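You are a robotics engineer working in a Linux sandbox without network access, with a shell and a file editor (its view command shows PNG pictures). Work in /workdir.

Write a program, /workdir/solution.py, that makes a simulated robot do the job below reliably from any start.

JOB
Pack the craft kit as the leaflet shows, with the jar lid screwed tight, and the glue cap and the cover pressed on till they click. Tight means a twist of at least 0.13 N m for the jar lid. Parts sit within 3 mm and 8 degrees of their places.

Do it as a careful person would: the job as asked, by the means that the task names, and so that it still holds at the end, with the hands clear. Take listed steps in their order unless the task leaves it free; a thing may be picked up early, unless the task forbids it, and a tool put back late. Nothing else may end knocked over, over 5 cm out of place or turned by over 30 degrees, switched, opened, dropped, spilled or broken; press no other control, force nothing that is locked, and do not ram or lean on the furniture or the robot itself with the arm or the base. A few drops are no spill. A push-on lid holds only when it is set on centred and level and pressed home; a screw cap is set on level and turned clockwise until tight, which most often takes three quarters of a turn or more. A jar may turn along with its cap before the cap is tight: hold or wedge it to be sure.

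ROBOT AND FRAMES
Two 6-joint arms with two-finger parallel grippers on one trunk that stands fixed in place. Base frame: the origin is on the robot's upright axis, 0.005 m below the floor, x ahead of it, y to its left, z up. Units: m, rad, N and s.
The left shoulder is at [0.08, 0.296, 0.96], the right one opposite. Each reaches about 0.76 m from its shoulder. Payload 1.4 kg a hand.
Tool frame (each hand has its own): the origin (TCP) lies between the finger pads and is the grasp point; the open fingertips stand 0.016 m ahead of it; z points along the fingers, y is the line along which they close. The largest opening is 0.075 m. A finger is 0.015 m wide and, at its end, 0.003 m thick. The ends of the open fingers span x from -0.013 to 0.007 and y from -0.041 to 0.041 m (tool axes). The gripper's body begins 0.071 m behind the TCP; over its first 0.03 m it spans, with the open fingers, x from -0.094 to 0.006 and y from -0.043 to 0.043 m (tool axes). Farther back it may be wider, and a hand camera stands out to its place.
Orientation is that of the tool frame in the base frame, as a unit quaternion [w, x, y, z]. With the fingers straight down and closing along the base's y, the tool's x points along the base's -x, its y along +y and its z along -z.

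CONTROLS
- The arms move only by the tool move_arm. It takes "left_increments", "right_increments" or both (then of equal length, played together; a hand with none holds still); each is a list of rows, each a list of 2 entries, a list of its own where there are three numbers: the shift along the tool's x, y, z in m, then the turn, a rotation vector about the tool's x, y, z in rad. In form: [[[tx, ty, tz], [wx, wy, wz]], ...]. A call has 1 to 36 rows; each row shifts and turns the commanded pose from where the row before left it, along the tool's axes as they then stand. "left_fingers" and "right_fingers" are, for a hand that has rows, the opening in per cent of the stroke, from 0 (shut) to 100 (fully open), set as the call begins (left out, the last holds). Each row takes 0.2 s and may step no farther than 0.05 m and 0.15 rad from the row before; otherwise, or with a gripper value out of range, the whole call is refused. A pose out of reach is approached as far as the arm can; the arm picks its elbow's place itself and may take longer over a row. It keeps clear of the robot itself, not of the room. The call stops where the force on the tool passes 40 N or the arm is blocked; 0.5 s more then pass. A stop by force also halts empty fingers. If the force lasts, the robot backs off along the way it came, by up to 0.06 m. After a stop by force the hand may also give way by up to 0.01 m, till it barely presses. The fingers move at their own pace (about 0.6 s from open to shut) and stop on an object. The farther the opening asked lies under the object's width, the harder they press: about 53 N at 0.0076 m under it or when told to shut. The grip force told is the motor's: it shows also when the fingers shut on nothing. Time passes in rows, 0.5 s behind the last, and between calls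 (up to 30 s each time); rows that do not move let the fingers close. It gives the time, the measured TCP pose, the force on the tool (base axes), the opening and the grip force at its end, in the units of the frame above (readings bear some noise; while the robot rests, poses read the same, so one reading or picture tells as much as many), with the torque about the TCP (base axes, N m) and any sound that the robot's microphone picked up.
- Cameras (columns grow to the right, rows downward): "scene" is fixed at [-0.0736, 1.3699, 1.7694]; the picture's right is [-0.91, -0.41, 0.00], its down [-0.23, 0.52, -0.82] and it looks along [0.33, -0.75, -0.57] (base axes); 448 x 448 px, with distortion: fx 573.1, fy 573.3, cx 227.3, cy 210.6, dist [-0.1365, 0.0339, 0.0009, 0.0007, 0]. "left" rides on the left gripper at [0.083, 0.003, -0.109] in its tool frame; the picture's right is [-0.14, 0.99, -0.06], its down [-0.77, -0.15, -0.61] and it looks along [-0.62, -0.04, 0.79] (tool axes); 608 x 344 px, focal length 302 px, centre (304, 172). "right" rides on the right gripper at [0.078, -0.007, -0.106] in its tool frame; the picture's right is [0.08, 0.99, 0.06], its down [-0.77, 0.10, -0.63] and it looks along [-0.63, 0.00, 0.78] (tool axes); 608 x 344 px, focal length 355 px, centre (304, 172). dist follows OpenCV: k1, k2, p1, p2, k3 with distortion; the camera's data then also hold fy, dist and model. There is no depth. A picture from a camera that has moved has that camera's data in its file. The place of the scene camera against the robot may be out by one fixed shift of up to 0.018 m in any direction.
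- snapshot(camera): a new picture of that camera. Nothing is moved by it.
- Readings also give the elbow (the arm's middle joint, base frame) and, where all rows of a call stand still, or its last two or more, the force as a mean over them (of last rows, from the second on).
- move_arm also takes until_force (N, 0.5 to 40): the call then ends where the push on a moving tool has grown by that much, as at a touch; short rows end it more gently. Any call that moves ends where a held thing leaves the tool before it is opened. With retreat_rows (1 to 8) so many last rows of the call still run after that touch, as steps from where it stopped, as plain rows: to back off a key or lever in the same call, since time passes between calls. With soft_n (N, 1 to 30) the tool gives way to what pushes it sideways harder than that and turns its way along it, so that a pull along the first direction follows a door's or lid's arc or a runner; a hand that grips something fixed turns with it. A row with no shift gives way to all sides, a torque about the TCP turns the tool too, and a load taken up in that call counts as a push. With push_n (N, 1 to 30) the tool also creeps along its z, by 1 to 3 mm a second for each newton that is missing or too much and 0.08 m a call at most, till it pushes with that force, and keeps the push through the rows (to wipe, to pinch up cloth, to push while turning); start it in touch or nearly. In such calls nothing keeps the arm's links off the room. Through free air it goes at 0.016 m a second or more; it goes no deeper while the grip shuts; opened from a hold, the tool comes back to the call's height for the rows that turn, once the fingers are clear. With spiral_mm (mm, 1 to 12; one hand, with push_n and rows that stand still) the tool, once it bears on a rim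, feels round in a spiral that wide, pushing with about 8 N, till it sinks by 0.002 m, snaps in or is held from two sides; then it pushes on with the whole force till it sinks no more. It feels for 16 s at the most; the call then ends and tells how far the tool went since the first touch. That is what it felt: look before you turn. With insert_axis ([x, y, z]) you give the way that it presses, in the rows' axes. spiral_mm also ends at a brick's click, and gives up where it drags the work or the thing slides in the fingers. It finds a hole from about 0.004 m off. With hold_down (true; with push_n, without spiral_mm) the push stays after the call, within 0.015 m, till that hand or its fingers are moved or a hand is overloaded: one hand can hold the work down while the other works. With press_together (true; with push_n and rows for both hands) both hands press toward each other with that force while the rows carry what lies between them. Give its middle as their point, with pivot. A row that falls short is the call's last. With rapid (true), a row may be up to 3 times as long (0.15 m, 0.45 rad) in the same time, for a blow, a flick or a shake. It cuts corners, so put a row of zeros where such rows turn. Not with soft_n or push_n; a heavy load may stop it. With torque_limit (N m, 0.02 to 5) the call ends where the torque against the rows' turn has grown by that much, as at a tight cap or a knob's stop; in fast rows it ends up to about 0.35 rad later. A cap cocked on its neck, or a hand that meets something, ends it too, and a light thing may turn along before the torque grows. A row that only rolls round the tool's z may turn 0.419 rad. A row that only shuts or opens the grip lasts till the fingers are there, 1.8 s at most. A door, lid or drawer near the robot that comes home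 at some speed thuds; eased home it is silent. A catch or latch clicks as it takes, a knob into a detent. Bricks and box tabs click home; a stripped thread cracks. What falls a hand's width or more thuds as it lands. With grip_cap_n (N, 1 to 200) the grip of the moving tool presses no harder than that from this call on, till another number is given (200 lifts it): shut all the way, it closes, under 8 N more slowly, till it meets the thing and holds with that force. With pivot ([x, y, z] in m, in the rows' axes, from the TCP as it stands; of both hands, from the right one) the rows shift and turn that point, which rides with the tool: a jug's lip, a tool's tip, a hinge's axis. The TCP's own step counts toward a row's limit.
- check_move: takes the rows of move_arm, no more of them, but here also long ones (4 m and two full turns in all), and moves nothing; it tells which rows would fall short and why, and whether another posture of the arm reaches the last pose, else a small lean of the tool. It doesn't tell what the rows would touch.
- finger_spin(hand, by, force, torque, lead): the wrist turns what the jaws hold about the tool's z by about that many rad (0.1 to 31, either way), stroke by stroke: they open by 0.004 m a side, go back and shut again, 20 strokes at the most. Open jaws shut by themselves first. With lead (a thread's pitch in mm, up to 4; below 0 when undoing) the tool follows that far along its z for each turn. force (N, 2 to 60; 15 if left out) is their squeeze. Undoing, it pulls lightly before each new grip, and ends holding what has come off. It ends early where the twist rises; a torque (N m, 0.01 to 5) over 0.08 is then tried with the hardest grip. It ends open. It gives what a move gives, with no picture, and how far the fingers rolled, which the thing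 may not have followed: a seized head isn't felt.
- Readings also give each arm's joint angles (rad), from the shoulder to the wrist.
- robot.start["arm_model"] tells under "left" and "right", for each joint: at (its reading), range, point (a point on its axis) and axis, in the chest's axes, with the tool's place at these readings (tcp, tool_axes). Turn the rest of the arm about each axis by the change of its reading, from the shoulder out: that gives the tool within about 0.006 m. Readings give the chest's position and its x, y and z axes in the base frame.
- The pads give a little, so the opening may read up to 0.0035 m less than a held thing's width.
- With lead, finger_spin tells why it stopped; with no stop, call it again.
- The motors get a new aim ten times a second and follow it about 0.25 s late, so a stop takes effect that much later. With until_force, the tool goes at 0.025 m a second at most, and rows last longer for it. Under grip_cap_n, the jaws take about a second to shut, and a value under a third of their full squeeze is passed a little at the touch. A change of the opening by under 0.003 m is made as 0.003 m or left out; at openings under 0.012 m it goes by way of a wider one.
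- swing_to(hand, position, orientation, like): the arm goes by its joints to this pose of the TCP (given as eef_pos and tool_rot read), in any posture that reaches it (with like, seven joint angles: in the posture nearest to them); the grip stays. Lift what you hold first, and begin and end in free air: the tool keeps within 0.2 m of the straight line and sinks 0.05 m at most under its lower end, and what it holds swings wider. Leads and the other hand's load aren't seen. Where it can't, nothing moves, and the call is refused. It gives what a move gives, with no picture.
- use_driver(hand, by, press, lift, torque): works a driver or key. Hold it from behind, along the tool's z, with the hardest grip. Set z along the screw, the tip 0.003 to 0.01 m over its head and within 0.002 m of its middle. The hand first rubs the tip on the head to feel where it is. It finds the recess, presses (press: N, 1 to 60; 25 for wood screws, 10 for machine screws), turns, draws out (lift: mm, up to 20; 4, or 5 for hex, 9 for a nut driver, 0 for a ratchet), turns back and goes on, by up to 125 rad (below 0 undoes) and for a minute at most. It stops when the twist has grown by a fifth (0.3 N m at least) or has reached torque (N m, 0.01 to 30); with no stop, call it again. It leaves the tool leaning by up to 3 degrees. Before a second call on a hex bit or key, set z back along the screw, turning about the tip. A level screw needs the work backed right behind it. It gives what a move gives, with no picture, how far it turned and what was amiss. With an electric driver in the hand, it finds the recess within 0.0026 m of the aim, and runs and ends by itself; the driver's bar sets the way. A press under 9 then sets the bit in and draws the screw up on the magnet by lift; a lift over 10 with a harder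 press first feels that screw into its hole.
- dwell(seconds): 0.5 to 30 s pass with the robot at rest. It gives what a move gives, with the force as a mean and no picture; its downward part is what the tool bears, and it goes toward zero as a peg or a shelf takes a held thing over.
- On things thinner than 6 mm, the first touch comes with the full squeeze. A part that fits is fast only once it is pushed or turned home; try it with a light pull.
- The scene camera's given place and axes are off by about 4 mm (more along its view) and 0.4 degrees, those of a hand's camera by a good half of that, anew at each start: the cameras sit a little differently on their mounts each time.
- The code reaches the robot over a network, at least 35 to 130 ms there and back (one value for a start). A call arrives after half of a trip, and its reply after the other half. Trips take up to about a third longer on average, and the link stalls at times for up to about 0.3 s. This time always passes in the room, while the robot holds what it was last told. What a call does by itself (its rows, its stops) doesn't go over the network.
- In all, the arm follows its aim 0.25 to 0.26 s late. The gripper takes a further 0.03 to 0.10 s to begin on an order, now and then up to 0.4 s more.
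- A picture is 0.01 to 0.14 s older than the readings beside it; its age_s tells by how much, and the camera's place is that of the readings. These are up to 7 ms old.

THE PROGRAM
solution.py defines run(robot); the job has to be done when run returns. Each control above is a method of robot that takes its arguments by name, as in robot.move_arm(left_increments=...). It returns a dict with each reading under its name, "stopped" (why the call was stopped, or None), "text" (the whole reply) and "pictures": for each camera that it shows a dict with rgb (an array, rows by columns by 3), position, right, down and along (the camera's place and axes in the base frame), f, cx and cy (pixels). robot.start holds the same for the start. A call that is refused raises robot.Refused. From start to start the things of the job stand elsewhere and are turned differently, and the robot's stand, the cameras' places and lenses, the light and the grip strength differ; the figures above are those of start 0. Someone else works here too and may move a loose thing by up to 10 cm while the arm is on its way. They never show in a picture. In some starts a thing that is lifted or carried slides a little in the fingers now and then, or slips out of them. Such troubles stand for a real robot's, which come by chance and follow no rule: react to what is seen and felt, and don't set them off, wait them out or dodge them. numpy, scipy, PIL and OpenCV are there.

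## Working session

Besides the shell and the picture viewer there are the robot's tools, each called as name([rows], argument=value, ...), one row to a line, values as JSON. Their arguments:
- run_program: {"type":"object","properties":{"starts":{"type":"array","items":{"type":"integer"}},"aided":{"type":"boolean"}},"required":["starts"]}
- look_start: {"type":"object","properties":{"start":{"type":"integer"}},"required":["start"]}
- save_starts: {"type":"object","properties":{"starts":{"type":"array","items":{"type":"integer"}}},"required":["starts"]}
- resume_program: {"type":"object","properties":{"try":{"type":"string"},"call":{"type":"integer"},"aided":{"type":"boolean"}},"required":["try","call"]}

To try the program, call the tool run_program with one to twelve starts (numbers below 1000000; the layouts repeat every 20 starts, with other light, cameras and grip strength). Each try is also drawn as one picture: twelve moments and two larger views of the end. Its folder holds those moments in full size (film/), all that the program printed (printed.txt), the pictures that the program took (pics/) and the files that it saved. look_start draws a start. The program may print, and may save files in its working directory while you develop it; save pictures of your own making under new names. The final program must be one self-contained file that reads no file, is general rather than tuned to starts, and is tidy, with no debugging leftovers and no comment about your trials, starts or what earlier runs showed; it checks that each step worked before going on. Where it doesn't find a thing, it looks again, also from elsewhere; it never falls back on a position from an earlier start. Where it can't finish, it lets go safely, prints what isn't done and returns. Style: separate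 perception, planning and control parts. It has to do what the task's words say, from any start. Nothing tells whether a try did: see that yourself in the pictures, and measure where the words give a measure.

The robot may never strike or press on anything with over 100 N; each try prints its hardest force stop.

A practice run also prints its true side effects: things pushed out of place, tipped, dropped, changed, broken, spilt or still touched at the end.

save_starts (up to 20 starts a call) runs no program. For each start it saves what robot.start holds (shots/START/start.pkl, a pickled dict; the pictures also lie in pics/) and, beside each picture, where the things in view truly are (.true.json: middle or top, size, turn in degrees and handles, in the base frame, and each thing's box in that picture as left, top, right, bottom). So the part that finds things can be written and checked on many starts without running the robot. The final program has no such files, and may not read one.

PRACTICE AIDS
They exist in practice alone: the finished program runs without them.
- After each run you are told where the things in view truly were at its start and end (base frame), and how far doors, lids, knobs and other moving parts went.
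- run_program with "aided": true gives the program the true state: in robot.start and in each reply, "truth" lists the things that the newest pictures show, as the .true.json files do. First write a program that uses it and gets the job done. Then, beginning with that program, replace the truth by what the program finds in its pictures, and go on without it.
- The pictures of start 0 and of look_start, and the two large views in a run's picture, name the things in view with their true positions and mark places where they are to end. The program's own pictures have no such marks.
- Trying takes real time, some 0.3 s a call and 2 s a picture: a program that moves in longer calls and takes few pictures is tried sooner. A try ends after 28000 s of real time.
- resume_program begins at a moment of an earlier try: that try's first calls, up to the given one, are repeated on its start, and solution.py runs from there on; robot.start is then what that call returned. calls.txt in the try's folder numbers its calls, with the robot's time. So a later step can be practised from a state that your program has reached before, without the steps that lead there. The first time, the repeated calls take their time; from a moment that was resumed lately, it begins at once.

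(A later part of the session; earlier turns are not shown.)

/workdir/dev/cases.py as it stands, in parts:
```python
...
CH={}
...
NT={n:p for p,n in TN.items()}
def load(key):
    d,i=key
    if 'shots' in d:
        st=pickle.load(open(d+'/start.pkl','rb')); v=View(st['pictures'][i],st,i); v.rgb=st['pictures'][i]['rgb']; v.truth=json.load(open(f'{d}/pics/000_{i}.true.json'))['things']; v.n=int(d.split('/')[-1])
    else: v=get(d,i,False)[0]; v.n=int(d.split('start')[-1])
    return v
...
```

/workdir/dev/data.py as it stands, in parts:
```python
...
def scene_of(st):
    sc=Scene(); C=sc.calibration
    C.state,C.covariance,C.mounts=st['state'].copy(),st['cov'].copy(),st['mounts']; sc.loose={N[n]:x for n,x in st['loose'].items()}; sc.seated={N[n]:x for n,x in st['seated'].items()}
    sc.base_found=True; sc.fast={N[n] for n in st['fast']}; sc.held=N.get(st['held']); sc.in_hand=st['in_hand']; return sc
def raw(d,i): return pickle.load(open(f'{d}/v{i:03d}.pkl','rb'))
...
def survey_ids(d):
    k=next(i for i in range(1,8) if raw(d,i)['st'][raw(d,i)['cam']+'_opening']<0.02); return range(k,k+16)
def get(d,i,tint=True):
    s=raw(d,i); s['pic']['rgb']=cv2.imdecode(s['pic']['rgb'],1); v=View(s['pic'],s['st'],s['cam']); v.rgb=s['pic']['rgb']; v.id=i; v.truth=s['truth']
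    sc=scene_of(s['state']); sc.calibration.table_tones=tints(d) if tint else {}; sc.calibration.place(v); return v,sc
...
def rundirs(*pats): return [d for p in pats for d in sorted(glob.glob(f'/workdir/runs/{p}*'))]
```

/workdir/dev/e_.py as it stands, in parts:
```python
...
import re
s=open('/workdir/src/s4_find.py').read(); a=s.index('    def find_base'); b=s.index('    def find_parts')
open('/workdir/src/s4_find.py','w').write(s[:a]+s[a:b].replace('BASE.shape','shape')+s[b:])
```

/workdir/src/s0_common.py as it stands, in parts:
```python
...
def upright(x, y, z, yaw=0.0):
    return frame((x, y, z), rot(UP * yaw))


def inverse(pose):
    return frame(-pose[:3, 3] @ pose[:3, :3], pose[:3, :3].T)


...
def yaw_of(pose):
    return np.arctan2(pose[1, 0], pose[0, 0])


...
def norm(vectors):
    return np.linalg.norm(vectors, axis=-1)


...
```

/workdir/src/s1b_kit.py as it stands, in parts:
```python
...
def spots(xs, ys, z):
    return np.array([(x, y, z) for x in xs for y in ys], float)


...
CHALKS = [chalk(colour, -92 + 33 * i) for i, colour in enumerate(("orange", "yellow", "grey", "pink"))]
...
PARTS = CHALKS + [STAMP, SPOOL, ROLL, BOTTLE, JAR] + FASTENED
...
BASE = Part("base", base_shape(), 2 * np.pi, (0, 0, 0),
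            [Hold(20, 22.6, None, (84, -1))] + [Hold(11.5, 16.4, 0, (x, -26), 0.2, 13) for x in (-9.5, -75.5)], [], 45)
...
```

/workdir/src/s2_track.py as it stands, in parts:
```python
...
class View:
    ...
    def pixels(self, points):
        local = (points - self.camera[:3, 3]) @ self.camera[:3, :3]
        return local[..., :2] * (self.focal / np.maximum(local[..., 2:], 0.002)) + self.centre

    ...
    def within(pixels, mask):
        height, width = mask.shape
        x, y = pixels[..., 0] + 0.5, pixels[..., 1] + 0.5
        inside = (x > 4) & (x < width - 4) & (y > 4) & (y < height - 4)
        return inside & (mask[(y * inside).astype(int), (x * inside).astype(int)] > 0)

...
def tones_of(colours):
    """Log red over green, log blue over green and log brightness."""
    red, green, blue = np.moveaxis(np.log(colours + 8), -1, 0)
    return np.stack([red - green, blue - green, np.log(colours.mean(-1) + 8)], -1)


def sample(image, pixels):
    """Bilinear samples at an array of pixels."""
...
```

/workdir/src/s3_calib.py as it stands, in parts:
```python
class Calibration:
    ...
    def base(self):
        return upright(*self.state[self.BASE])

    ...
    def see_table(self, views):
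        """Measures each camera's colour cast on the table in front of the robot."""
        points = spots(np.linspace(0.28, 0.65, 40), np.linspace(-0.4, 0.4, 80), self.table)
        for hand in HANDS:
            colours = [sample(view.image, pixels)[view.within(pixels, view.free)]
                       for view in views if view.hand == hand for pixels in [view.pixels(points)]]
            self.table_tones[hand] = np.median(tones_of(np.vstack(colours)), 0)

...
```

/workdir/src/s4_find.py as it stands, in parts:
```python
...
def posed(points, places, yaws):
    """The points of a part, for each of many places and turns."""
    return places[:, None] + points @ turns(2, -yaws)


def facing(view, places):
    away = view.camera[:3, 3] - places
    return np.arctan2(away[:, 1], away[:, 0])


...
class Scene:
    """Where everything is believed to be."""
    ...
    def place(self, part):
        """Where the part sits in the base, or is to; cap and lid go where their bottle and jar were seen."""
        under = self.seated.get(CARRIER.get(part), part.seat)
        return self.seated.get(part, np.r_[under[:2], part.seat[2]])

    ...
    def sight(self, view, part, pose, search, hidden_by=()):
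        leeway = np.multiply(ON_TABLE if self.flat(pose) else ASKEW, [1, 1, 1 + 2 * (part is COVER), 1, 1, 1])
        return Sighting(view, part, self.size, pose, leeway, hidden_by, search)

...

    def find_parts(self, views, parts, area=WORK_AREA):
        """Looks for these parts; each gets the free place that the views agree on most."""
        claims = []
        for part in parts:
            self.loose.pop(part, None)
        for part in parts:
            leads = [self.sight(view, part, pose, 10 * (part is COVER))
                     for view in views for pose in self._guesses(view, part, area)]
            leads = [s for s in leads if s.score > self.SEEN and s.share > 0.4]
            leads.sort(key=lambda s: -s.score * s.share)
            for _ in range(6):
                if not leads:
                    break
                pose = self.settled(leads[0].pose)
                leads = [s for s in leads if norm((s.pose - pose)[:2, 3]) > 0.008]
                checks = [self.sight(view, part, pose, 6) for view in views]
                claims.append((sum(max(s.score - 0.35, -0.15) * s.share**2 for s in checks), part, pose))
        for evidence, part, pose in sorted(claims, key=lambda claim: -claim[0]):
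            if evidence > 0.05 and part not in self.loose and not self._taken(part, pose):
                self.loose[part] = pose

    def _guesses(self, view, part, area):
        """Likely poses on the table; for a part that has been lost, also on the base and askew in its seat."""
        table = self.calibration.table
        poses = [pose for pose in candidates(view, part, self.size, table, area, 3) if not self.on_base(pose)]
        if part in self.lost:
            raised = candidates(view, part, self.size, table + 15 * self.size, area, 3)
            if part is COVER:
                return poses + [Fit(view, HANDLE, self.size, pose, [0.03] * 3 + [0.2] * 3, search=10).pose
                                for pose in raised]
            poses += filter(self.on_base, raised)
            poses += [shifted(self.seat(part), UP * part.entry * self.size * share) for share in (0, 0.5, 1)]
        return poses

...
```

```bash
cd /workdir/dev; cat > surveys.py <<'E'
# survey views of runs, with the true poses in the believed frame
from data import *
import json,os,re,multiprocessing as mp
from cases import CH,NT
def first_state(d):
    F=sorted(glob.glob(d+'/state_*.pkl'),key=lambda f:int(re.findall(r'(\d+)\.pkl',f)[0])); return pickle.load(open(F[0],'rb'))
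def survey(d):
    ids=survey_ids(d); sc=scene_of(raw(d,ids[-1]+1)['state']); C=sc.calibration
    V=[get(d,i,False)[0] for i in ids]; C.see_table(V); V=[C.place(v) for v in V]; n=int(d.split('start')[-1])
    T={}; b=[t for v in V for t in v.truth if t['name']=='kit base'][0]; G=C.base@inverse(upright(*b['centre'][:2],C.table,np.radians(b['yaw'])))
    for v in V:
        for t in v.truth:
            p=NT.get(t['name'])
            if t['name']=='chalk pastel':
                e=norm(CH[n%20]-t['centre'][:2]); p=CHALKS[e.argmin()] if e.min()<0.02 else None
            if p and p is not BASE: T[p]=G@upright(*t['centre'][:2],C.table,np.radians(t['yaw']))
    return V,sc,T
def dirs():
    J={}
    for d in rundirs('02[2-9]','0[3-9]'):
        if os.path.exists(d+'/v024.pkl') and raw(d,1)['st']['left_opening']>0.07 and raw(d,5)['truth'] and os.path.exists(d+'/v001.pkl'): J[d.split('start')[-1]]=d
    return list(J.values())
def colours(d):
    V,sc,T=survey(d); out=[]; n=int(d.split('start')[-1])
    for v in V:
        t=tones_of(v.image); m=(v.free>0)&(np.abs(t-v.table_tone)<[0.14,0.22,0.5]).all(2)
        if m.sum()<5000: continue
        tab=np.median(v.image[m],0)
        for p,pose in [*T.items(),(BASE,sc.calibration.base)]:
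            if norm((pose-v.camera)[:3,3])>0.62: continue
            if p is BASE: patches=[('base',np.vstack([spots((10,22),(-55,-20,20,55),17),spots((70,100),(-50,45),17),spots([-55],(25,55),17)]))]; s=None
            else:
                s=sc.sight(v,p,pose,6); patches=p.patches
                if s.share<0.85 or norm((s.pose-pose)[:3,3])>0.007 or s.quality<0.4: continue
                pose=s.pose
            yaw=np.array([yaw_of(pose)]) if p.period else facing(v,pose[None,:3,3])
            for col,pts in patches:
                px=v.pixels(posed(pts*sc.size,pose[None,:3,3],yaw))[0]; ok=v.within(px,v.free)
                if ok.any(): out.append((n,v.hand,p.name,col,sample(v.image,px)[ok],tab,s and s.quality))
        out.append((n,v.hand,'table','table',v.image[m][::2001],tab,None))
    return out
if __name__=='__main__':
    D=dirs(); print(len(D))
    with mp.Pool(2) as P: R=sum(P.map(colours,D),[])
    pickle.dump(R,open('colours2.pkl','wb')); print(len(R))
E
time python surveys.py
cat > t_pal2.py <<'E'
import pickle,numpy as np,sys,collections
np.set_printoptions(suppress=True,precision=2,linewidth=200,floatmode='fixed',sign=' ')
R=pickle.load(open('colours.pkl','rb'))+pickle.load(open('colours2.pkl','rb'))
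def rep(c,t,k):
    x=c/t; l=np.log(x+k); return np.stack([l[...,0]-l[...,1],l[...,2]-l[...,1],np.log(x.mean(-1)+k)-np.log(1+k)],-1)*(1+k)
k=float(sys.argv[1]); G=collections.defaultdict(lambda:collections.defaultdict(list))
for r in R:
    if not r[3].startswith('not'): G[r[3],r[2] if r[3] in('black','white') and 'chalk' not in r[2] else ''][r[0],r[1]].append(rep(r[4],r[5],k))
for key,g in G.items():
    M=np.array([np.median(np.vstack(x),0) for x in g.values()]); W=np.vstack([np.vstack(x)-np.median(np.vstack(x),0) for x in g.values()])
    print(f'{key[0]+" "+key[1]:20s}',len(M),'med',np.median(M,0),'sd',M.std(0),'lo',np.percentile(M,0.5,0),'hi',np.percentile(M,99.5,0),'within',np.percentile(abs(W),68,0))
T=np.array([r[5] for r in R if r[3]=='table']); print(np.percentile(T,[0,1,50,99,100],0))
E
python t_pal2.py 0.4
```

```text
80
14628
base                 415 med [-0.70  0.14 -0.35] sd [ 0.10  0.09  0.15] lo [-0.98 -0.06 -0.74] hi [-0.48  0.39  0.01] within [ 0.04  0.02  0.08]
black                433 med [-0.03  0.10 -0.90] sd [ 0.02  0.04  0.10] lo [-0.09  0.02 -1.18] hi [ 0.01  0.21 -0.61] within [ 0.01  0.02  0.07]
yellow               274 med [ 0.08 -0.78 -0.17] sd [ 0.06  0.17  0.16] lo [-0.06 -1.18 -0.57] hi [ 0.22 -0.47  0.17] within [ 0.01  0.04  0.04]
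grey                 265 med [-0.08  0.20 -0.19] sd [ 0.03  0.05  0.14] lo [-0.17  0.08 -0.54] hi [-0.02  0.33  0.15] within [ 0.01  0.01  0.04]
pink                 251 med [ 0.53  0.41 -0.12] sd [ 0.07  0.10  0.14] lo [ 0.39  0.18 -0.48] hi [ 0.73  0.69  0.27] within [ 0.02  0.02  0.04]
yarn                 250 med [ 0.58 -0.19 -0.64] sd [ 0.09  0.15  0.19] lo [ 0.42 -0.57 -0.99] hi [ 0.80  0.13 -0.22] within [ 0.03  0.02  0.16]
pale wood            250 med [ 0.10 -0.14 -0.08] sd [ 0.04  0.07  0.15] lo [-0.01 -0.29 -0.43] hi [ 0.19  0.01  0.23] within [ 0.01  0.02  0.04]
ink                  295 med [-0.00  0.01 -0.93] sd [ 0.05  0.08  0.14] lo [-0.09 -0.22 -1.21] hi [ 0.14  0.18 -0.54] within [ 0.02  0.03  0.05]
wood                 295 med [ 0.10 -0.13 -0.15] sd [ 0.04  0.07  0.15] lo [-0.01 -0.31 -0.53] hi [ 0.20  0.04  0.25] within [ 0.01  0.02  0.06]
red                  306 med [ 0.72  0.00 -0.56] sd [ 0.13  0.17  0.16] lo [ 0.48 -0.44 -0.91] hi [ 1.06  0.39 -0.13] within [ 0.08  0.04  0.20]
black jar lid        228 med [-0.04  0.10 -0.95] sd [ 0.03  0.05  0.16] lo [-0.13  0.01 -1.26] hi [ 0.01  0.31 -0.49] within [ 0.01  0.02  0.03]
teal                 91 med [-0.68  0.12 -0.33] sd [ 0.11  0.09  0.12] lo [-0.98 -0.08 -0.64] hi [-0.48  0.28 -0.09] within [ 0.02  0.01  0.03]
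table                495 med [ 0.00 -0.00 -0.00] sd [ 0.01  0.01  0.02] lo [-0.03 -0.04 -0.08] hi [ 0.02  0.05  0.07] within [ 0.02  0.04  0.15]
glitter              293 med [ 0.05 -0.11 -0.16] sd [ 0.04  0.08  0.14] lo [-0.07 -0.30 -0.52] hi [ 0.13  0.06  0.17] within [ 0.01  0.04  0.06]
dim glitter          293 med [ 0.05 -0.07 -0.44] sd [ 0.04  0.08  0.14] lo [-0.05 -0.23 -0.79] hi [ 0.14  0.14 -0.06] within [ 0.01  0.03  0.10]
clear                293 med [-0.03  0.07  0.04] sd [ 0.03  0.05  0.13] lo [-0.15 -0.12 -0.23] hi [ 0.01  0.21  0.34] within [ 0.01  0.01  0.04]
blue                 256 med [-0.05  0.18 -0.80] sd [ 0.04  0.09  0.20] lo [-0.21 -0.00 -1.10] hi [ 0.03  0.44 -0.19] within [ 0.03  0.06  0.13]
label                256 med [-0.03  0.05 -0.03] sd [ 0.04  0.07  0.18] lo [-0.15 -0.09 -0.42] hi [ 0.04  0.24  0.44] within [ 0.02  0.04  0.13]
white glue bottle    256 med [-0.07  0.13  0.12] sd [ 0.03  0.05  0.14] lo [-0.18 -0.00 -0.35] hi [ 0.00  0.26  0.47] within [ 0.02  0.03  0.14]
white sticker roll   286 med [-0.07  0.13  0.17] sd [ 0.03  0.06  0.18] lo [-0.18  0.02 -0.28] hi [-0.01  0.29  0.66] within [ 0.01  0.01  0.03]
shade                286 med [-0.02  0.03 -0.94] sd [ 0.02  0.05  0.19] lo [-0.10 -0.05 -1.27] hi [ 0.02  0.18 -0.49] within [ 0.01  0.02  0.13]
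orange               269 med [ 0.55 -0.33 -0.35] sd [ 0.09  0.17  0.15] lo [ 0.36 -0.82 -0.74] hi [ 0.78 -0.02  0.01] within [ 0.02  0.02  0.04]
[[  96.13   89.71   71.51]
 [ 110.75  103.72   80.03]
 [ 161.80  151.23  125.78]
 [ 241.90  229.26  200.93]
 [ 254.56  254.42  234.72]]
real	1m45.242s
user	3m23.904s
sys	0m1.474s
```

```bash
cd /workdir/dev; cat > t_find.py <<'E'
from surveys import *
import sys,time,inspect
src=open('/workdir/src/s4_find.py').read()
a=src.index('    def find_parts'); b=src.index('    def _guesses')
import textwrap
exec(textwrap.dedent(src[a:b]).rstrip()+'\n    return claims\n'); Scene.find_parts=find_parts
def one(d):
    V,sc,T=survey(d); sc.loose={}; t=time.process_time(); cl=sc.find_parts(V,PARTS); t=time.process_time()-t; out=[]
    for p in T:
        ok=lambda x:norm((x-T[p])[:2,3])<0.015
        out.append((d.split('/')[-1],p.name,max([e for e,q,x in cl if q is p and ok(x)],default=-1),max([e for e,q,x in cl if q is p and norm((x-T[p])[:2,3])>0.025],default=-1),
                    max([e for e,q,x in cl if q is not p and ok(x)],default=-1),max(s.score*(s.share>0.4) for v in V for s in[sc.sight(v,p,T[p],6)]),p in sc.loose and ok(sc.loose[p]),t))
    return out
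def report(R):
    print('cpu',np.mean([r[7] for r in R]).round(1))
    for p in PARTS:
        X=[r for r in R if r[1]==p.name]; A=np.array([r[2:6] for r in X])
        print(f'{p.name:13s}',len(X),'true',np.sort(A[:,0])[[0,1,3,len(X)//2]],'false',np.sort(A[:,1])[[-1,-2,-4]],'ratio',np.sort(A[:,1:3].max(1)/np.maximum(A[:,0],.01))[[-1,-2,-4]],'best',np.sort(A[:,3])[[0,1,3]],[r[0] for r in X if not r[6]])
if __name__=='__main__':
    np.set_printoptions(precision=2,suppress=True)
    D=dirs() if len(sys.argv)<3 else rundirs(*sys.argv[2:])
    with mp.Pool(2) as P: R=sum(P.map(one,D,1),[])
    pickle.dump(R,open(f'find_{sys.argv[1]}.pkl','wb')); report(R)
E
(time python t_find.py old) 2>&1 | tail -20
```

```text
Still running in the background as job /tmp/bash_jobs.1000/287a2776ff30 (pid 16201).
```

```bash
cd /workdir/dev; cat > t_pal3.py <<'E'
import pickle,numpy as np,sys,collections
R=pickle.load(open('colours.pkl','rb'))+pickle.load(open('colours2.pkl','rb'))
def rep(c,t,k=0.4):
    x=c/t; l=np.log(x+k); return np.stack([l[...,0]-l[...,1],l[...,2]-l[...,1],np.log((x.mean(-1)+k)/(1+k))],-1)
G=collections.defaultdict(lambda:collections.defaultdict(list))
for r in R:
    if not r[3].startswith('not'): G[r[3].replace('base','teal')][r[0],r[1],r[2]].append(rep(r[4],r[5]))
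for key,g in G.items():
    M=np.array([np.median(np.vstack(x),0) for x in g.values()]); W=np.vstack([np.vstack(x)-np.median(np.vstack(x),0) for x in g.values()])
    mid=(np.median(M,0)+np.percentile(M,[1,99],0).mean(0))/2; w=np.percentile(abs(W),68,0)
    print(f'"{key}": ({tuple(mid.round(2).tolist())}, {tuple(np.hypot(1.5*M.std(0),1.2*w).round(2).tolist())}),')
E
python t_pal3.py; cat ../src/s5_plan.py
```

```text
"teal": ((-0.51, 0.1, -0.25), (0.10999999940395355, 0.10000000149011612, 0.1599999964237213)),
"black": ((-0.03, 0.08, -0.64), (0.029999999329447746, 0.05000000074505806, 0.14000000059604645)),
"yellow": ((0.06, -0.57, -0.13), (0.05999999865889549, 0.18000000715255737, 0.17000000178813934)),
"grey": ((-0.06, 0.14, -0.14), (0.029999999329447746, 0.05999999865889549, 0.1599999964237213)),
"pink": ((0.39, 0.31, -0.09), (0.07999999821186066, 0.10999999940395355, 0.1599999964237213)),
"yarn": ((0.42, -0.14, -0.45), (0.10000000149011612, 0.1599999964237213, 0.25)),
"pale wood": ((0.07, -0.1, -0.06), (0.05000000074505806, 0.07000000029802322, 0.1599999964237213)),
"ink": ((0.01, 0.0, -0.65), (0.05000000074505806, 0.09000000357627869, 0.1599999964237213)),
"wood": ((0.07, -0.09, -0.11), (0.05000000074505806, 0.07999999821186066, 0.1599999964237213)),
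"red": ((0.53, -0.0, -0.39), (0.15000000596046448, 0.18000000715255737, 0.23999999463558197)),
"table": ((-0.0, -0.0, -0.0), (0.019999999552965164, 0.03999999910593033, 0.12999999523162842)),
"glitter": ((0.03, -0.08, -0.11), (0.03999999910593033, 0.09000000357627869, 0.1599999964237213)),
"dim glitter": ((0.03, -0.04, -0.31), (0.03999999910593033, 0.09000000357627869, 0.17000000178813934)),
"clear": ((-0.03, 0.06, 0.03), (0.029999999329447746, 0.05000000074505806, 0.14000000059604645)),
"blue": ((-0.05, 0.14, -0.52), (0.05000000074505806, 0.10999999940395355, 0.23999999463558197)),
"label": ((-0.03, 0.04, -0.01), (0.03999999910593033, 0.07999999821186066, 0.2199999988079071)),
"white": ((-0.06, 0.1, 0.1), (0.03999999910593033, 0.05999999865889549, 0.1899999976158142)),
"shade": ((-0.02, 0.03, -0.65), (0.029999999329447746, 0.05000000074505806, 0.23000000417232513)),
"orange": ((0.4, -0.26, -0.25), (0.09000000357627869, 0.1899999976158142, 0.17000000178813934)),
# ======================================================================================
# Planning
# ======================================================================================

DOWN = np.diag([-1.0, 1.0, -1.0])
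PAD = np.array([-0.003, 0, 0.009])
TIP_CORNERS = np.array([[0.0053, 0, TIP], [-0.0066, 0, TIP]])
LEANS = np.array([-0.6, -0.45, -0.3, -0.15, 0, 0.12, 0.24, 0.36, 0.48, 0.6, 0.7, 0.78, 0.86, 0.93, 1, 1.05])
DRAG_ATTITUDES = ([-0.3, -0.15, 0, 0.15, 0.3],  # swings, leans and rolls
                  np.r_[-0.8:1:0.08, 1:1.17:0.02], [-1.9, -1.5, -1.1, -0.7, 0, 0.7, 1.1, 1.5, 1.9])
SURVEY = np.array([  # postures for looking round: turn toward the middle, reach, height, lean, roll
    (0, 0.2, 0.99, 0.3, 0), (0.3, 0.2, 0.99, 0, 0), (0.15, 0.27, 0.99, 0, 0.8), (0, 0.27, 0.99, 0.15, 1.2),
    (0.15, 0.34, 0.99, 0.15, 1.95), (0.6, 0.42, 0.99, 0, 1.95), (0.15, 0.34, 0.99, 0.3, 0.8),
    (0.6, 0.42, 0.96, 0.1, 0.3)])
SHELF = (upright(0.05, 0, 0.805), (0.255, 0.86, 0), 0.064)  # the trunk's plate that carries the arms

# Balls (x, y, z, radius; mm, tool frame) that enclose a finger, measured from its pad, and the rest of the hand.
FINGER_BALLS = np.array([(2, 1, 13, 3), (-4, 1, 13, 3), (1, 2, 3, 5), (-12, 2, 3, 5), (0, 4, -10, 6), (-22, 4, -10, 6),
                         (-2, 7, -25, 9), (-17, 7, -25, 9), (-32, 7, -25, 9), (-5, 11, -45, 14), (-26, 11, -45, 14),
                         (-48, 11, -45, 14)]) * MM
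HAND_BALLS = np.array([(x, y, -74, 17) for x in (-6, -32, -58, -82) for y in (-44, -15, 15, 44)] +
                      [(-44, 0, -110, 42), (-44, 0, -166, 45), (15, 0, -112, 14), (45, 0, -110, 14)]) * MM
CAMERA, CAMERA_RADIUS = np.array([0.08, 0, -0.107]), 0.021
FIELD_OF_VIEW = np.array([0.88, 0.49])  # tangents of the half angles
LINE_OF_SIGHT = np.outer([0.2, 0.4, 0.6, 0.8], CAMERA)


def tool_axes(heading, lean=0.0, roll=0.0):
    """Fingers down, the camera behind them as seen along the heading, the fingertips leant forward."""
    return turns(2, heading) @ turns(1, -lean) @ DOWN @ turns(2, roll)


def posture(hand, inward, reach, height, lean, roll):
    """Joints from the arm's turn toward the middle, the wrist's reach and the tool's height, lean and roll."""
    axes = tool_axes(inward * INWARD[hand], lean, roll * INWARD[hand])
    place = ROOT[hand] + turns(2, inward * INWARD[hand]) @ [reach, 0, 0] + axes @ [TCP_OFFSET, 0, HAND + WRIST]
    return np.clip(backward(hand, frame((*place[:2], height), axes)), *JOINT_LIMITS)


def parked(hand, roll=0):
    return posture(hand, 0.15, 0.17, 1.04, 0.25, roll)


def hull_planes(points):
    """Rows (nx, ny, d) such that the largest n.p + d is about the distance outside the points' convex hull."""
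    return ConvexHull(np.asarray(points)[:, :2]).equations


def beyond(planes, points):
    return (points[..., :2] @ planes[:, :2].T + planes[:, 2]).max(-1)


def carried(poses, points):
    """The points in each of an array of poses."""
    return points @ np.swapaxes(poses[..., :3, :3], -1, -2) + poses[..., None, :3, 3]


def moved(poses, shifts):
    return frames(poses[..., :3, 3] + shifts, poses[..., :3, :3])


class Move(NamedTuple):
    """Takes a part from start to goal. grasp is the tool's pose in the part.

    Kinds: seat, relay (to a resting place), slide (the base), drag (with the fingertips on top), screw.
    """

    cost: float
    part: Part
    hand: str
    hold: Hold | None
    grasp: np.ndarray
    start: np.ndarray
    goal: np.ndarray
    kind: str


class Space:
    """Tells how much room an arm has, and finds ways through it."""

    def __init__(self, scene):
        self.scene = scene
        self.footprints = np.zeros((0, 3))
        self.table_planes = self.open_planes = None

    def learn(self):
        """The table surely reaches as far as things have been seen on it, and no wall stands between them."""
        rims = [apply(pose, part.shape.rim * self.scene.size) for part, pose in self.scene.poses().items()]
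        self.footprints = np.vstack([self.footprints, *rims])
        self.table_planes = hull_planes(self.footprints)
        self.open_planes = hull_planes(np.vstack([self.footprints, spots((-0.2, 0.17), (-0.42, 0.42), 0)]))

    def obstacles(self, poses):
        """Upright prisms (pose, outline, height) for the things at these poses."""
        size, prisms = self.scene.size, [SHELF]
        for part, pose in poses.items():
            pieces = [((0, 0), part.shape.outline, {BASE: 17, COVER: 81}.get(part, part.shape.height))]
            if part is BASE:
                pieces += [(SPOOL.seat[:2], disc(4), 41), (ROLL.seat[:2], disc(11.3), 29)]
            if part is COVER:
                pieces += [((0, 0), (70, 16, 0), 101.5)]
            prisms += [(pose @ frame(np.r_[at, 0] * size), np.multiply(outline, size), height * size)
                       for at, outline, height in pieces]
        return prisms

    def balls(self, hand, joints, opening, load=np.zeros((0, 3))):
        """Centres and radii of balls round the fingers, the hand, what it holds, and the arm."""
        calibration = self.scene.calibration
        finger = FINGER_BALLS + [0, opening / 2, 0, 0]
        camera = np.r_[calibration.mounts.get(hand, frame(CAMERA))[:3, 3], CAMERA_RADIUS]
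        own = np.vstack([finger, finger * [1, -1, 1, 1], HAND_BALLS, camera, np.c_[load, np.zeros(len(load))]])
        _, elbow, pitch, wrist = np.moveaxis(forward(hand, joints)[1], -2, 0)
        ahead = np.cross(unit(wrist - pitch), turns(2, joints[..., 0])[..., 1])
        arm = np.stack([wrist + 0.068 * ahead] + [pitch + t * (elbow - pitch) for t in (0, 0.25, 0.5, 0.75, 1)], -2)
        centres = np.concatenate([carried(calibration.tool_at(hand, joints), own[:, :3]), arm], -2)
        return centres, np.r_[own[:, 3], 0.04, [0.048] * 5]

    @staticmethod
    def clearance(centres, radii, prisms):
        gaps = np.full(centres.shape[:-1], 1.0)
        for pose, outline, height in prisms:
            near = centres[..., 2] - radii < pose[2, 3] + height + 0.03
            x, y, z = apply(inverse(pose), centres[near]).T
            side, top = outline_distance(x, y, *outline), np.maximum(z - height, -z)
            gaps[near] = np.minimum(gaps[near], np.where((side > 0) & (top > 0), np.hypot(side, top),
                                                         np.maximum(side, top)))
        return (gaps - radii).min(-1)

    def arm_clearance(self, hand, centres, radii):
        """Room to the other arm, which waits parked."""
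        other = HANDS[hand == "left"]
        there, sizes = self.balls(other, parked(other), 0.03)
        there, sizes, big = there[sizes > 0.02], sizes[sizes > 0.02] + 0.035, radii > 0.02
        return (norm(centres[..., big, None, :] - there) - radii[big, None] - sizes).min((-1, -2))

    def trespass(self, centres, radii):
        """A cost for reaching past the things, where a wall or the leaflet (which leans back) may stand."""
        if self.open_planes is None:
            return np.zeros(centres.shape[:-2])
        past = beyond(self.open_planes, centres) + radii - 0.015
        low = past - 0.5 * (centres[..., 2] - self.scene.calibration.table)
        return 15 * np.maximum(past.max(-1), 0) + 80 * np.maximum(low.max(-1), 0)

    def raised(self, hand, joints, height):
        tool = self.scene.calibration.tool_at(hand, joints)
        if tool[2, 3] >= height:
            return joints
        off_shelf = shifted(tool, (max(0.25 - tool[0, 3], 0), 0, height - tool[2, 3]))
        return limited(self.scene.calibration.joints_for(hand, off_shelf), min(joints[2], 0.4))

    def route(self, hand, start, end, opening, load=np.zeros((0, 3))):
        """Postures from start to end along the lowest way that keeps clear, and how short of room that is."""
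        prisms, table, ways = self.obstacles(self.scene.poses()), self.scene.calibration.table, []
        prisms += [(frame(place), disc(0.1 + part.shape.outline[0] / 2 * MM), part.shape.height * MM)
                   for part, place in self.scene.lost.items()
                   if part in self.scene.missing() and part is not self.scene.held]
        for height, fold in itertools.product(np.arange(0.08, 0.31, 0.03), (0, 0.25, 0.5)):
            a, b = (self.raised(hand, joints, table + height) for joints in (start, end))
            middle = self.raised(hand, (a + b) / 2 + fold * np.array([0, -1, 1, 0, 0, 0]), table + height)
            path = np.vstack([np.linspace(p, q, 10) for p, q in itertools.pairwise([start, a, middle, b, end])])
            centres, radii = self.balls(hand, path, opening, load)
            room = np.min([self.clearance(centres, radii, prisms), self.arm_clearance(hand, centres, radii),
                           (centres[..., 2] - radii).min(-1) - table], 0)
            gone = np.r_[0, np.cumsum(norm(np.diff(centres[:, 0], axis=0)))]
            need = np.minimum(np.minimum(room[0] + 0.15 * gone, room[-1] + 0.15 * (gone[-1] - gone)) - 0.003, 0.025)
            short = max((need - room).max(), 0)
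            ways.append((300 * short + gone[-1] + height + self.trespass(centres, radii).max(), short, path))
        _, short, path = min(ways, key=lambda way: way[0])
        return path, short


class Planner:
    """Chooses which hand takes a part, how, and by way of which resting place."""

    def __init__(self, scene, space):
        self.scene, self.space = scene, space
        self.failures, self.rounds = [], 0

    def lookouts(self):
        """Hands and postures from which the whole table shows; each round has somewhat different ones."""
        shift = np.array([0.08, 0.025, -0.015, 0, 0.4]) * np.sin(2.1 * self.rounds)
        shift[0] = abs(shift[0])
        self.rounds += 1
        return [(hand, posture(hand, *station)) for hand in HANDS for station in SURVEY + shift]

    def lookouts_on(self, place, count=3):
        """Hands and postures from which this place shows well, each from another side."""
        calibration, ranked, chosen = self.scene.calibration, [], []
        stations = list(itertools.product(np.arange(-0.2, 0.9, 0.2), (0.24, 0.32, 0.4, 0.45),
                                          [calibration.table + 0.19], (0, 0.15), np.arange(-1.8, 1.9, 0.45)))
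        for hand in HANDS:
            joints = np.array([posture(hand, *station) for station in stations])
            cameras = calibration.tool_at(hand, joints) @ calibration.mounts[hand]
            x, y, z = np.einsum("ni,nij->jn", place - cameras[:, :3, 3], cameras[:, :3, :3])
            centres, radii = self.space.balls(hand, joints, 0)
            behind_fingers = (np.abs(x) < 0.17 * z) & (y > -0.2 * z)
            cost = np.hypot(np.arctan2(x, z) / 2, np.arctan2(y, z) + 0.24) + 2 * np.abs(z - 0.3) + 0.2 * behind_fingers
            cost += self.space.trespass(centres, radii) + 9 * (self.space.arm_clearance(hand, centres, radii) < 0.02)
            ranked += zip(cost, [hand] * len(cost), joints, cameras[:, :3, 3])
        for _, hand, joints, eye in sorted(ranked, key=lambda entry: entry[0]):
            if len(chosen) < count and all(norm(eye - other) > 0.08 for *_, other in chosen):
                chosen.append((hand, joints, eye))
        return [(hand, joints) for hand, joints, _ in chosen]

    def opening(self, hold):
        return min((hold.width + hold.room) * self.scene.size, FULL_OPENING)

    def standoff(self, part, hold, tools):
        """The shift from a grasp to where the fingers are over the part and the camera sees it."""
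        way = unit(0.4 * UP - tools[..., :3, 2])
        top = 30 if part is BASE else part.shape.height
        return way / way[..., 2:] * ((top - hold.height) * self.scene.size + 0.015)

    def grasps(self, hold):
        """The tool's poses in the part for this hold, and their leans."""
        headings = np.arange(0, 2 * np.pi, np.pi / 8) if hold.across is None else [hold.across - np.pi / 2]
        headings, leans = (a.ravel() for a in np.meshgrid(headings, LEANS))
        axes = tool_axes(headings, leans)
        places = np.r_[hold.at, 0] * self.scene.size - axes @ PAD
        places[:, 2] = hold.height * self.scene.size - (axes[:, 2] @ TIP_CORNERS.T).min(1)
        return frames(places, axes), leans

    def effort(self, hand, tools, shifts, opening, part, pose, others, reserve=0.15):
        """What it costs to stand at each tool pose on the part, and at its shifts; infinite where that can't be.

        reserve is how much the elbow stays bent, for later corrections.
        """
        space = self.space
        joints = self.scene.calibration.joints_for(hand, np.stack([tools] + [moved(tools, s) for s in shifts], -3))
        slack = np.minimum(joints - JOINT_LIMITS[0] - [0, 0, reserve, 0, 0, 0], JOINT_LIMITS[1] - joints).min(-2)
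        able, cost = (slack > 0.03).all(-1), np.full(tools.shape[:-2], np.inf)
        if able.any():
            joints, slack = joints[able], slack[able]
            centres, radii = space.balls(hand, joints, opening)
            fingers, things = np.arange(len(radii)) < 2 * len(FINGER_BALLS), space.obstacles(others)
            body, sizes = centres[..., ~fingers, :], radii[~fingers]
            rooms = np.min([space.clearance(body, sizes, things),
< truncated lines 257-279 >
...nd the pose so turned."""
        grasps, leans = self.grasps(hold)
        variants = pose @ frames(0, turns(2, np.arange(0, 6.28, part.period or np.pi / 12)))
        tools = variants[None] @ grasps[:, None]
        shifts = [self.standoff(part, hold, tools), UP * (0.075 if part is COVER and final else 0.028)]
        cost = self.effort(hand, tools, shifts, self.opening(hold) - 0.008 * final, part, pose, others,
                           reserve=0.3 if final else 0.15)
        if final:
            cost += self.blindness(hand, moved(tools, shifts[1]), pose @ frame(-part.seat * self.scene.size))
        most = {LID: 0, CAP: 0.25, COVER: 0.7}.get(part, 0.5) if final else np.inf
        lean_cost = np.where(np.abs(leans) > most, np.inf, (1.5 if final else 0.3) * leans**2 - np.minimum(leans, 0))
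        lean_cost += 5 * np.maximum(leans - (0.5 if final else 0.86), 0)
        return cost.min(1) + lean_cost + hold.handicap * (1 if final else 0.25), variants[cost.argmin(1)]

    def _others(self, part, on_base=False):
        under = (BASE, CARRIER.get(part)) if on_base else ()
        return {other: pose for other, pose in self.scene.poses().items() if other is not part and other not in under}

    def table_of(self, part, pose, final=False, others=None):
        """The options of each hand and hold for the part at this pose; final means that the pose is its seat."""
        others = self._others(part, self.scene.on_base(pose)) if others is None else others
        holds = [BY_THE_ROLL] if part is BASE and ROLL in self.scene.seated else part.holds
        return {(hand, hold): self.options(hand, part, hold, pose, others, final)
                for hand in HANDS for hold in holds if norm((pose[:3, 3] - ROOT[hand])[:2]) < 0.8}

    def link(self, part, picks, puts, final=False):
        """The cheapest move that two tables of options have in common, if any."""
        best = None
        for hand, hold in (key for key in picks if key in puts):
            cost = picks[hand, hold][0] + puts[hand, hold][0]
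            k = cost.argmin()
            if cost[k] < (best.cost if best else np.inf):
                best = Move(cost[k], part, hand, hold, self.grasps(hold)[0][k], picks[hand, hold][1][k],
                            puts[hand, hold][1][k], "seat" if final else "slide" if part is BASE else "relay")
        return best

    def resting_places(self, part, base, keep_clear):
        """Free poses on the table, the handiest first, each with a cost."""
        scene, start = self.scene, self.scene.loose[part]
        places = table_grid(WORK_AREA, 0.025, scene.calibration.table).reshape(-1, 3)
        places = places[(beyond(self.space.table_planes, places) < 0) & (places[:, 0] > 0.27)]
        steps = yaw_of(start) + np.arange(0, part.period - 0.01 if part.period else 0.1, np.pi / 6)
        places, yaws = np.repeat(places, len(steps), 0), np.tile(steps, len(places))
        rims = posed(np.vstack([part.shape.rim, part.shape.rim / 2]) * scene.size, places, yaws)
        room = self.space.clearance(rims, 0.0, self.space.obstacles(self._others(part)))
        if keep_clear is not None:
            room = np.minimum(room, beyond(keep_clear, rims).min(1) - 0.005)
        reach = {hand: norm((places - ROOT[hand])[:, :2]) for hand in HANDS}
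        cost = 1.2 * norm(places - start[:3, 3]) + 12 * np.maximum(0.045 - room, 0)
        cost += 0.1 * np.abs(wrap(yaws - yaw_of(start), part.period or 1))
        for end, weight in ((start, 1.5), (scene.seat(part, base), 5)):
            cost += weight * np.min([np.maximum(np.maximum(reach[hand], norm((end[:3, 3] - ROOT[hand])[:2])), 0.43) +
                                     np.maximum(0.3 - reach[hand], 0) + 0.3 * np.maximum(reach[hand] - 0.43, 0) - 0.43
                                     for hand in HANDS], 0)
        cost[(room < 0.018) | (beyond(self.space.table_planes, rims).max(1) > 0.005)] = np.inf
        while cost.min(initial=np.inf) < np.inf:
            k = cost.argmin()
            yield cost[k], upright(*places[k], yaws[k])
            cost[(norm(places - places[k]) < 0.04) & (yaws == yaws[k])] = np.inf

    def relay(self, part, picks, puts, base=None, keep_clear=None):
        """The first move of the cheapest way to the seat that leads over one resting place or several."""
        places, rests, best = self.resting_places(part, base, keep_clear), [], None
        for count, good_enough in ((12, 2.5), (24, 3.5), (90, 0)):
            rests += [(0.8 + 0.5 * cost, self.table_of(part, pose)) for cost, pose in itertools.islice(places, count)]
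            to_go = collections.defaultdict(lambda: np.inf, {key: cost for key, (cost, _) in puts.items()})
            for _ in range(3):
                tolls = [toll + min([(cost + to_go[key]).min() for key, (cost, _) in rest.items()] +
                                    [np.inf if keep_clear is None else 5]) for toll, rest in rests]
                for toll, (_, rest) in zip(tolls, rests):
                    to_go.update({key: np.minimum(to_go[key], cost + toll) for key, (cost, _) in rest.items()})
            for toll, (_, rest) in zip(tolls, rests):
                move = self.link(part, picks, rest)
                if move and move.cost + toll < (best.cost if best else np.inf):
                    best = move._replace(cost=move.cost + toll)
            if best and best.cost < good_enough:
                break
        return best

    def touches(self, part, start, pull):
        """Where the fingertips may bear on a part for this pull, each with a cost.

        They catch best just past an edge. On the flat top they may slip, and near its front they would tip the part.
        """
        size, height, ahead, places = self.scene.size, part.shape.height, unit(pull), []
        if part in (BOTTLE, JAR):
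            return []
        if part is BASE:
            return [(apply(start, np.r_[other.seat[:2], 16] * size), 0) for other in (STAMP, BOTTLE, JAR)]
        backs = -np.sign(ahead @ start[:3, :2]) * start[:3, :2] if part.period else -ahead[:, None]
        for back, width in zip(backs.T, (HANDLE if part is COVER else part.shape).outline):
            places += [(start[:3, 3] + (UP * height + (width / 2 + past) * back) * size, cost)
                       for past, cost in ((7, 0), (4, 0.5), (3, 0.9), (-2, 3), (-10, 3.1), (-16, 3.3))
                       if back @ ahead < -0.5 and (past > 0 or width + past > 0.5 * height + norm(pull) / size)]
        return places

    def drag(self, part, others=None):
        """The cheapest way to draw a part into easier reach with the closed fingertips on top of it."""
        scene, moves = self.scene, []
        start, others = scene.poses()[part], self._others(part) if others is None else others
        swing, lean, roll = (a.ravel() for a in np.meshgrid(*DRAG_ATTITUDES))
        for hand in HANDS:
            away = (start[:3, 3] - ROOT[hand]) * [1, 1, 0]
            ahead = unit(away) * np.sign(0.3 - norm(away))
            axes = tool_axes(np.arctan2(away[1], away[0]) + swing, lean, roll)
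            corners = np.einsum("nij,nj->ni", axes, TIP_CORNERS[(axes[:, 2] @ TIP_CORNERS.T).argmin(1)])
            for angle, length in itertools.product((0, -0.4, 0.4, -0.8, 0.8), (0.08, 0.05, 0.03, 0.014)):
                pull = length * rot(UP * angle) @ ahead
                rims = apply(start, part.shape.rim * scene.size) + np.linspace(0.3, 1, 5)[:, None, None] * pull
                if (self.space.clearance(rims, 0.0, self.space.obstacles(others)).min() < 0.012 or
                        beyond(self.space.table_planes, rims).max() > 0.02):
                    continue
                for touch, risk in self.touches(part, start, pull):
                    tools = frames(touch - corners, axes)
                    cost = self.effort(hand, tools, [UP * 0.025, pull], 0, part, start, others, reserve=0.06)
                    cost += risk * (0.6 + 10 * length) + np.abs(lean) + 0.1 * np.abs(roll) + 2 * angle**2 - 10 * length
                    if cost.min() < np.inf:
                        moves.append(Move(5 + cost.min(), part, hand, None, inverse(start) @ tools[cost.argmin()],
                                          start, shifted(start, pull), "drag"))
        return min(moves, key=lambda move: move.cost, default=None)

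    def toward_seat(self, part):
        """The next move that gets the part to its seat, or nearer to that."""
        picks = self.table_of(part, self.scene.loose[part])
        puts = self.table_of(part, self.scene.seat(part), True)
        hides_the_kit = part is COVER and not self.scene.flat(self.scene.loose[part])
        moves = [None if hides_the_kit else self.link(part, picks, puts, True)]
        if not moves[0] or moves[0].cost > 1.2:
            moves.append(self.link(part, picks, picks) and self.relay(part, picks, puts))
        distance = min(norm((self.scene.loose[part][:3, 3] - ROOT[hand])[:2]) for hand in HANDS)
        if all(not move or move.cost > 6 for move in moves) and not 0.22 < distance < 0.5:
            moves.append(self.drag(part))
        return min(filter(None, moves), key=lambda move: move.cost, default=None) or self.make_room(part)

    def out_of_the_way(self, part, keep_clear, base=None):
        puts = self.table_of(part, self.scene.seat(part, base), True, {})
        return self.relay(part, self.table_of(part, self.scene.loose[part]), puts, base, keep_clear)

    def make_room(self, part):
        """Moves a neighbour away that keeps the hands from the part."""
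        pose = self.scene.poses()[part]
        for other in sorted(self.scene.loose, key=lambda other: norm((self.scene.loose[other] - pose)[:3, 3])):
            rest = {p: at for p, at in self._others(part).items() if p is not other}
            picks = self.table_of(part, pose, others=rest)
            wish = other is not part and (self.link(part, picks, picks) or self.drag(part, rest))
            if wish:
                palm = apply(wish.start @ wish.grasp, np.vstack([HAND_BALLS[:, :3], CAMERA]))
                move = self.out_of_the_way(other, hull_planes(np.vstack([palm, pose[:3, 3] + ring(0.04, 0)])))
                if move:
                    return move
        return None

    def workable(self, base):
        """Whether a hand could seat every part that is still to go in, with the base at this pose."""
        return all(any(np.isfinite(cost).any() for cost, _ in
                       self.table_of(part, self.scene.seat(part, base), True, {}).values())
                   for part in PARTS[::-1] if part not in self.scene.seated)

    def swept(self, goal):
        return hull_planes(np.vstack([self.scene.hull(BASE, pose) for pose in (self.scene.calibration.base, goal)]))

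    def in_the_way(self, planes):
        return [part for part, pose in self.scene.loose.items()
                if beyond(planes, self.scene.hull(part, pose)).min() < 0.011]

    def base_goal(self):
        """The pose for the base that brings its seats within easy reach for the least shifting of things."""
        scene, start, ranked = self.scene, self.scene.calibration.base, []
        parts = [part for part in PARTS if part not in scene.seated]
        roots = np.array([ROOT[hand][:2] for hand in HANDS])[:, None]
        fetch = norm(np.array([scene.loose.get(part, start)[:2, 3] for part in parts]) - roots)
        for dx, dy, turn in itertools.product(np.arange(-0.3, 0.05, 0.02), np.arange(-0.24, 0.25, 0.02),
                                              (0, -0.22, 0.22, -0.45, 0.45)):
            goal = nudged(start, np.r_[dx, dy, 0, UP * turn])
            rim = apply(goal, BASE.shape.rim * scene.size)
            reach = norm(apply(goal, np.array([part.seat for part in parts]) * scene.size)[:, :2] - roots)
            if rim[:, 0].min() < 0.25 or (LID in parts and reach[:, parts.index(LID)].min() > 0.44):
                continue
            leans = np.maximum(np.stack([np.maximum(reach, fetch), reach]) - 0.45, 0).min(1) / 0.22
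            cost = np.minimum(np.where(leans[0] < 0.48, 2 * leans[0]**2, 9), 1 + 2 * leans[1]**2).sum()
            cost += 40 * max(reach[fetch[:, -1].argmin(), -1] - 0.47, 0)  # the cover is too big to hand over
            cost += 100 * max(beyond(self.space.table_planes, rim).max() - 0.015, 0)
            cost += sum(3 if part is COVER else 1 for part in self.in_the_way(self.swept(goal)))
            ranked.append((cost + 4 * np.hypot(dx, dy) + abs(turn) + 0.6 * (norm([dx, dy, turn]) > 0.01), goal))
        ranked.sort(key=lambda entry: entry[0])
        return next((goal for _, goal in ranked[:80] if self.workable(shifted(goal, (0.01, 0, 0)))), None)

    def toward_base_goal(self, goal):
        """The next move that gets the base to its goal: things in its way go first."""
        planes, start = self.swept(goal), self.scene.calibration.base
        blockers = self.in_the_way(planes)
        for part in sorted(blockers, key=lambda part: -part.shape.outline[1]):
            move = self.out_of_the_way(part, planes, goal)
            if move:
                return move
        if blockers:
            return None
        picks = self.table_of(BASE, start, others={p: at for p, at in self._others(BASE).items()
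                                                   if p is not ROLL or p in self.scene.loose})
        for share in (1, 0.5):
            puts = self.table_of(BASE, nudged(start, share * twist_between(start, goal)), others=self.scene.loose)
            move = self.link(BASE, picks, puts)
            if move:
                return move
        return self.drag(BASE) or self.make_room(BASE)

    def stroke(self):
        """The longest and easiest clockwise stroke on the jar's lid."""
        seat, hold, step, moves = self.scene.seat(LID), LID.holds[0]._replace(height=4), np.pi / 12, []
        grasp = self.grasps(hold)[0][LEANS == 0][0]
        poses = seat @ frames(0, turns(2, -step * np.arange(33)))
        for hand in HANDS:
            cost = self.effort(hand, poses @ grasp, [UP * 0.03], self.opening(hold), LID, seat, self._others(LID, True))
            moves += [Move(cost[k:k + n + 1].max() - n * step, LID, hand, hold, grasp, poses[k], poses[k + n], "screw")
                      for k in range(24) for n in range(2, 9)]
        return min((move for move in moves if move.cost < np.inf), key=lambda move: move.cost, default=None)

    def next_move(self, part):
        """What to do next for this part. The base is brought within easy reach first."""
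        scene, base = self.scene, self.scene.calibration.base
        if part is LID and part in scene.seated:
            return self.stroke() or self.drag(BASE)
        if not scene.seated or not self.workable(base):
            goal = self.base_goal()
            move = goal is not None and not np.allclose(goal, base) and self.toward_base_goal(goal)
            if move:
                return move
        return self.toward_seat(part)
```

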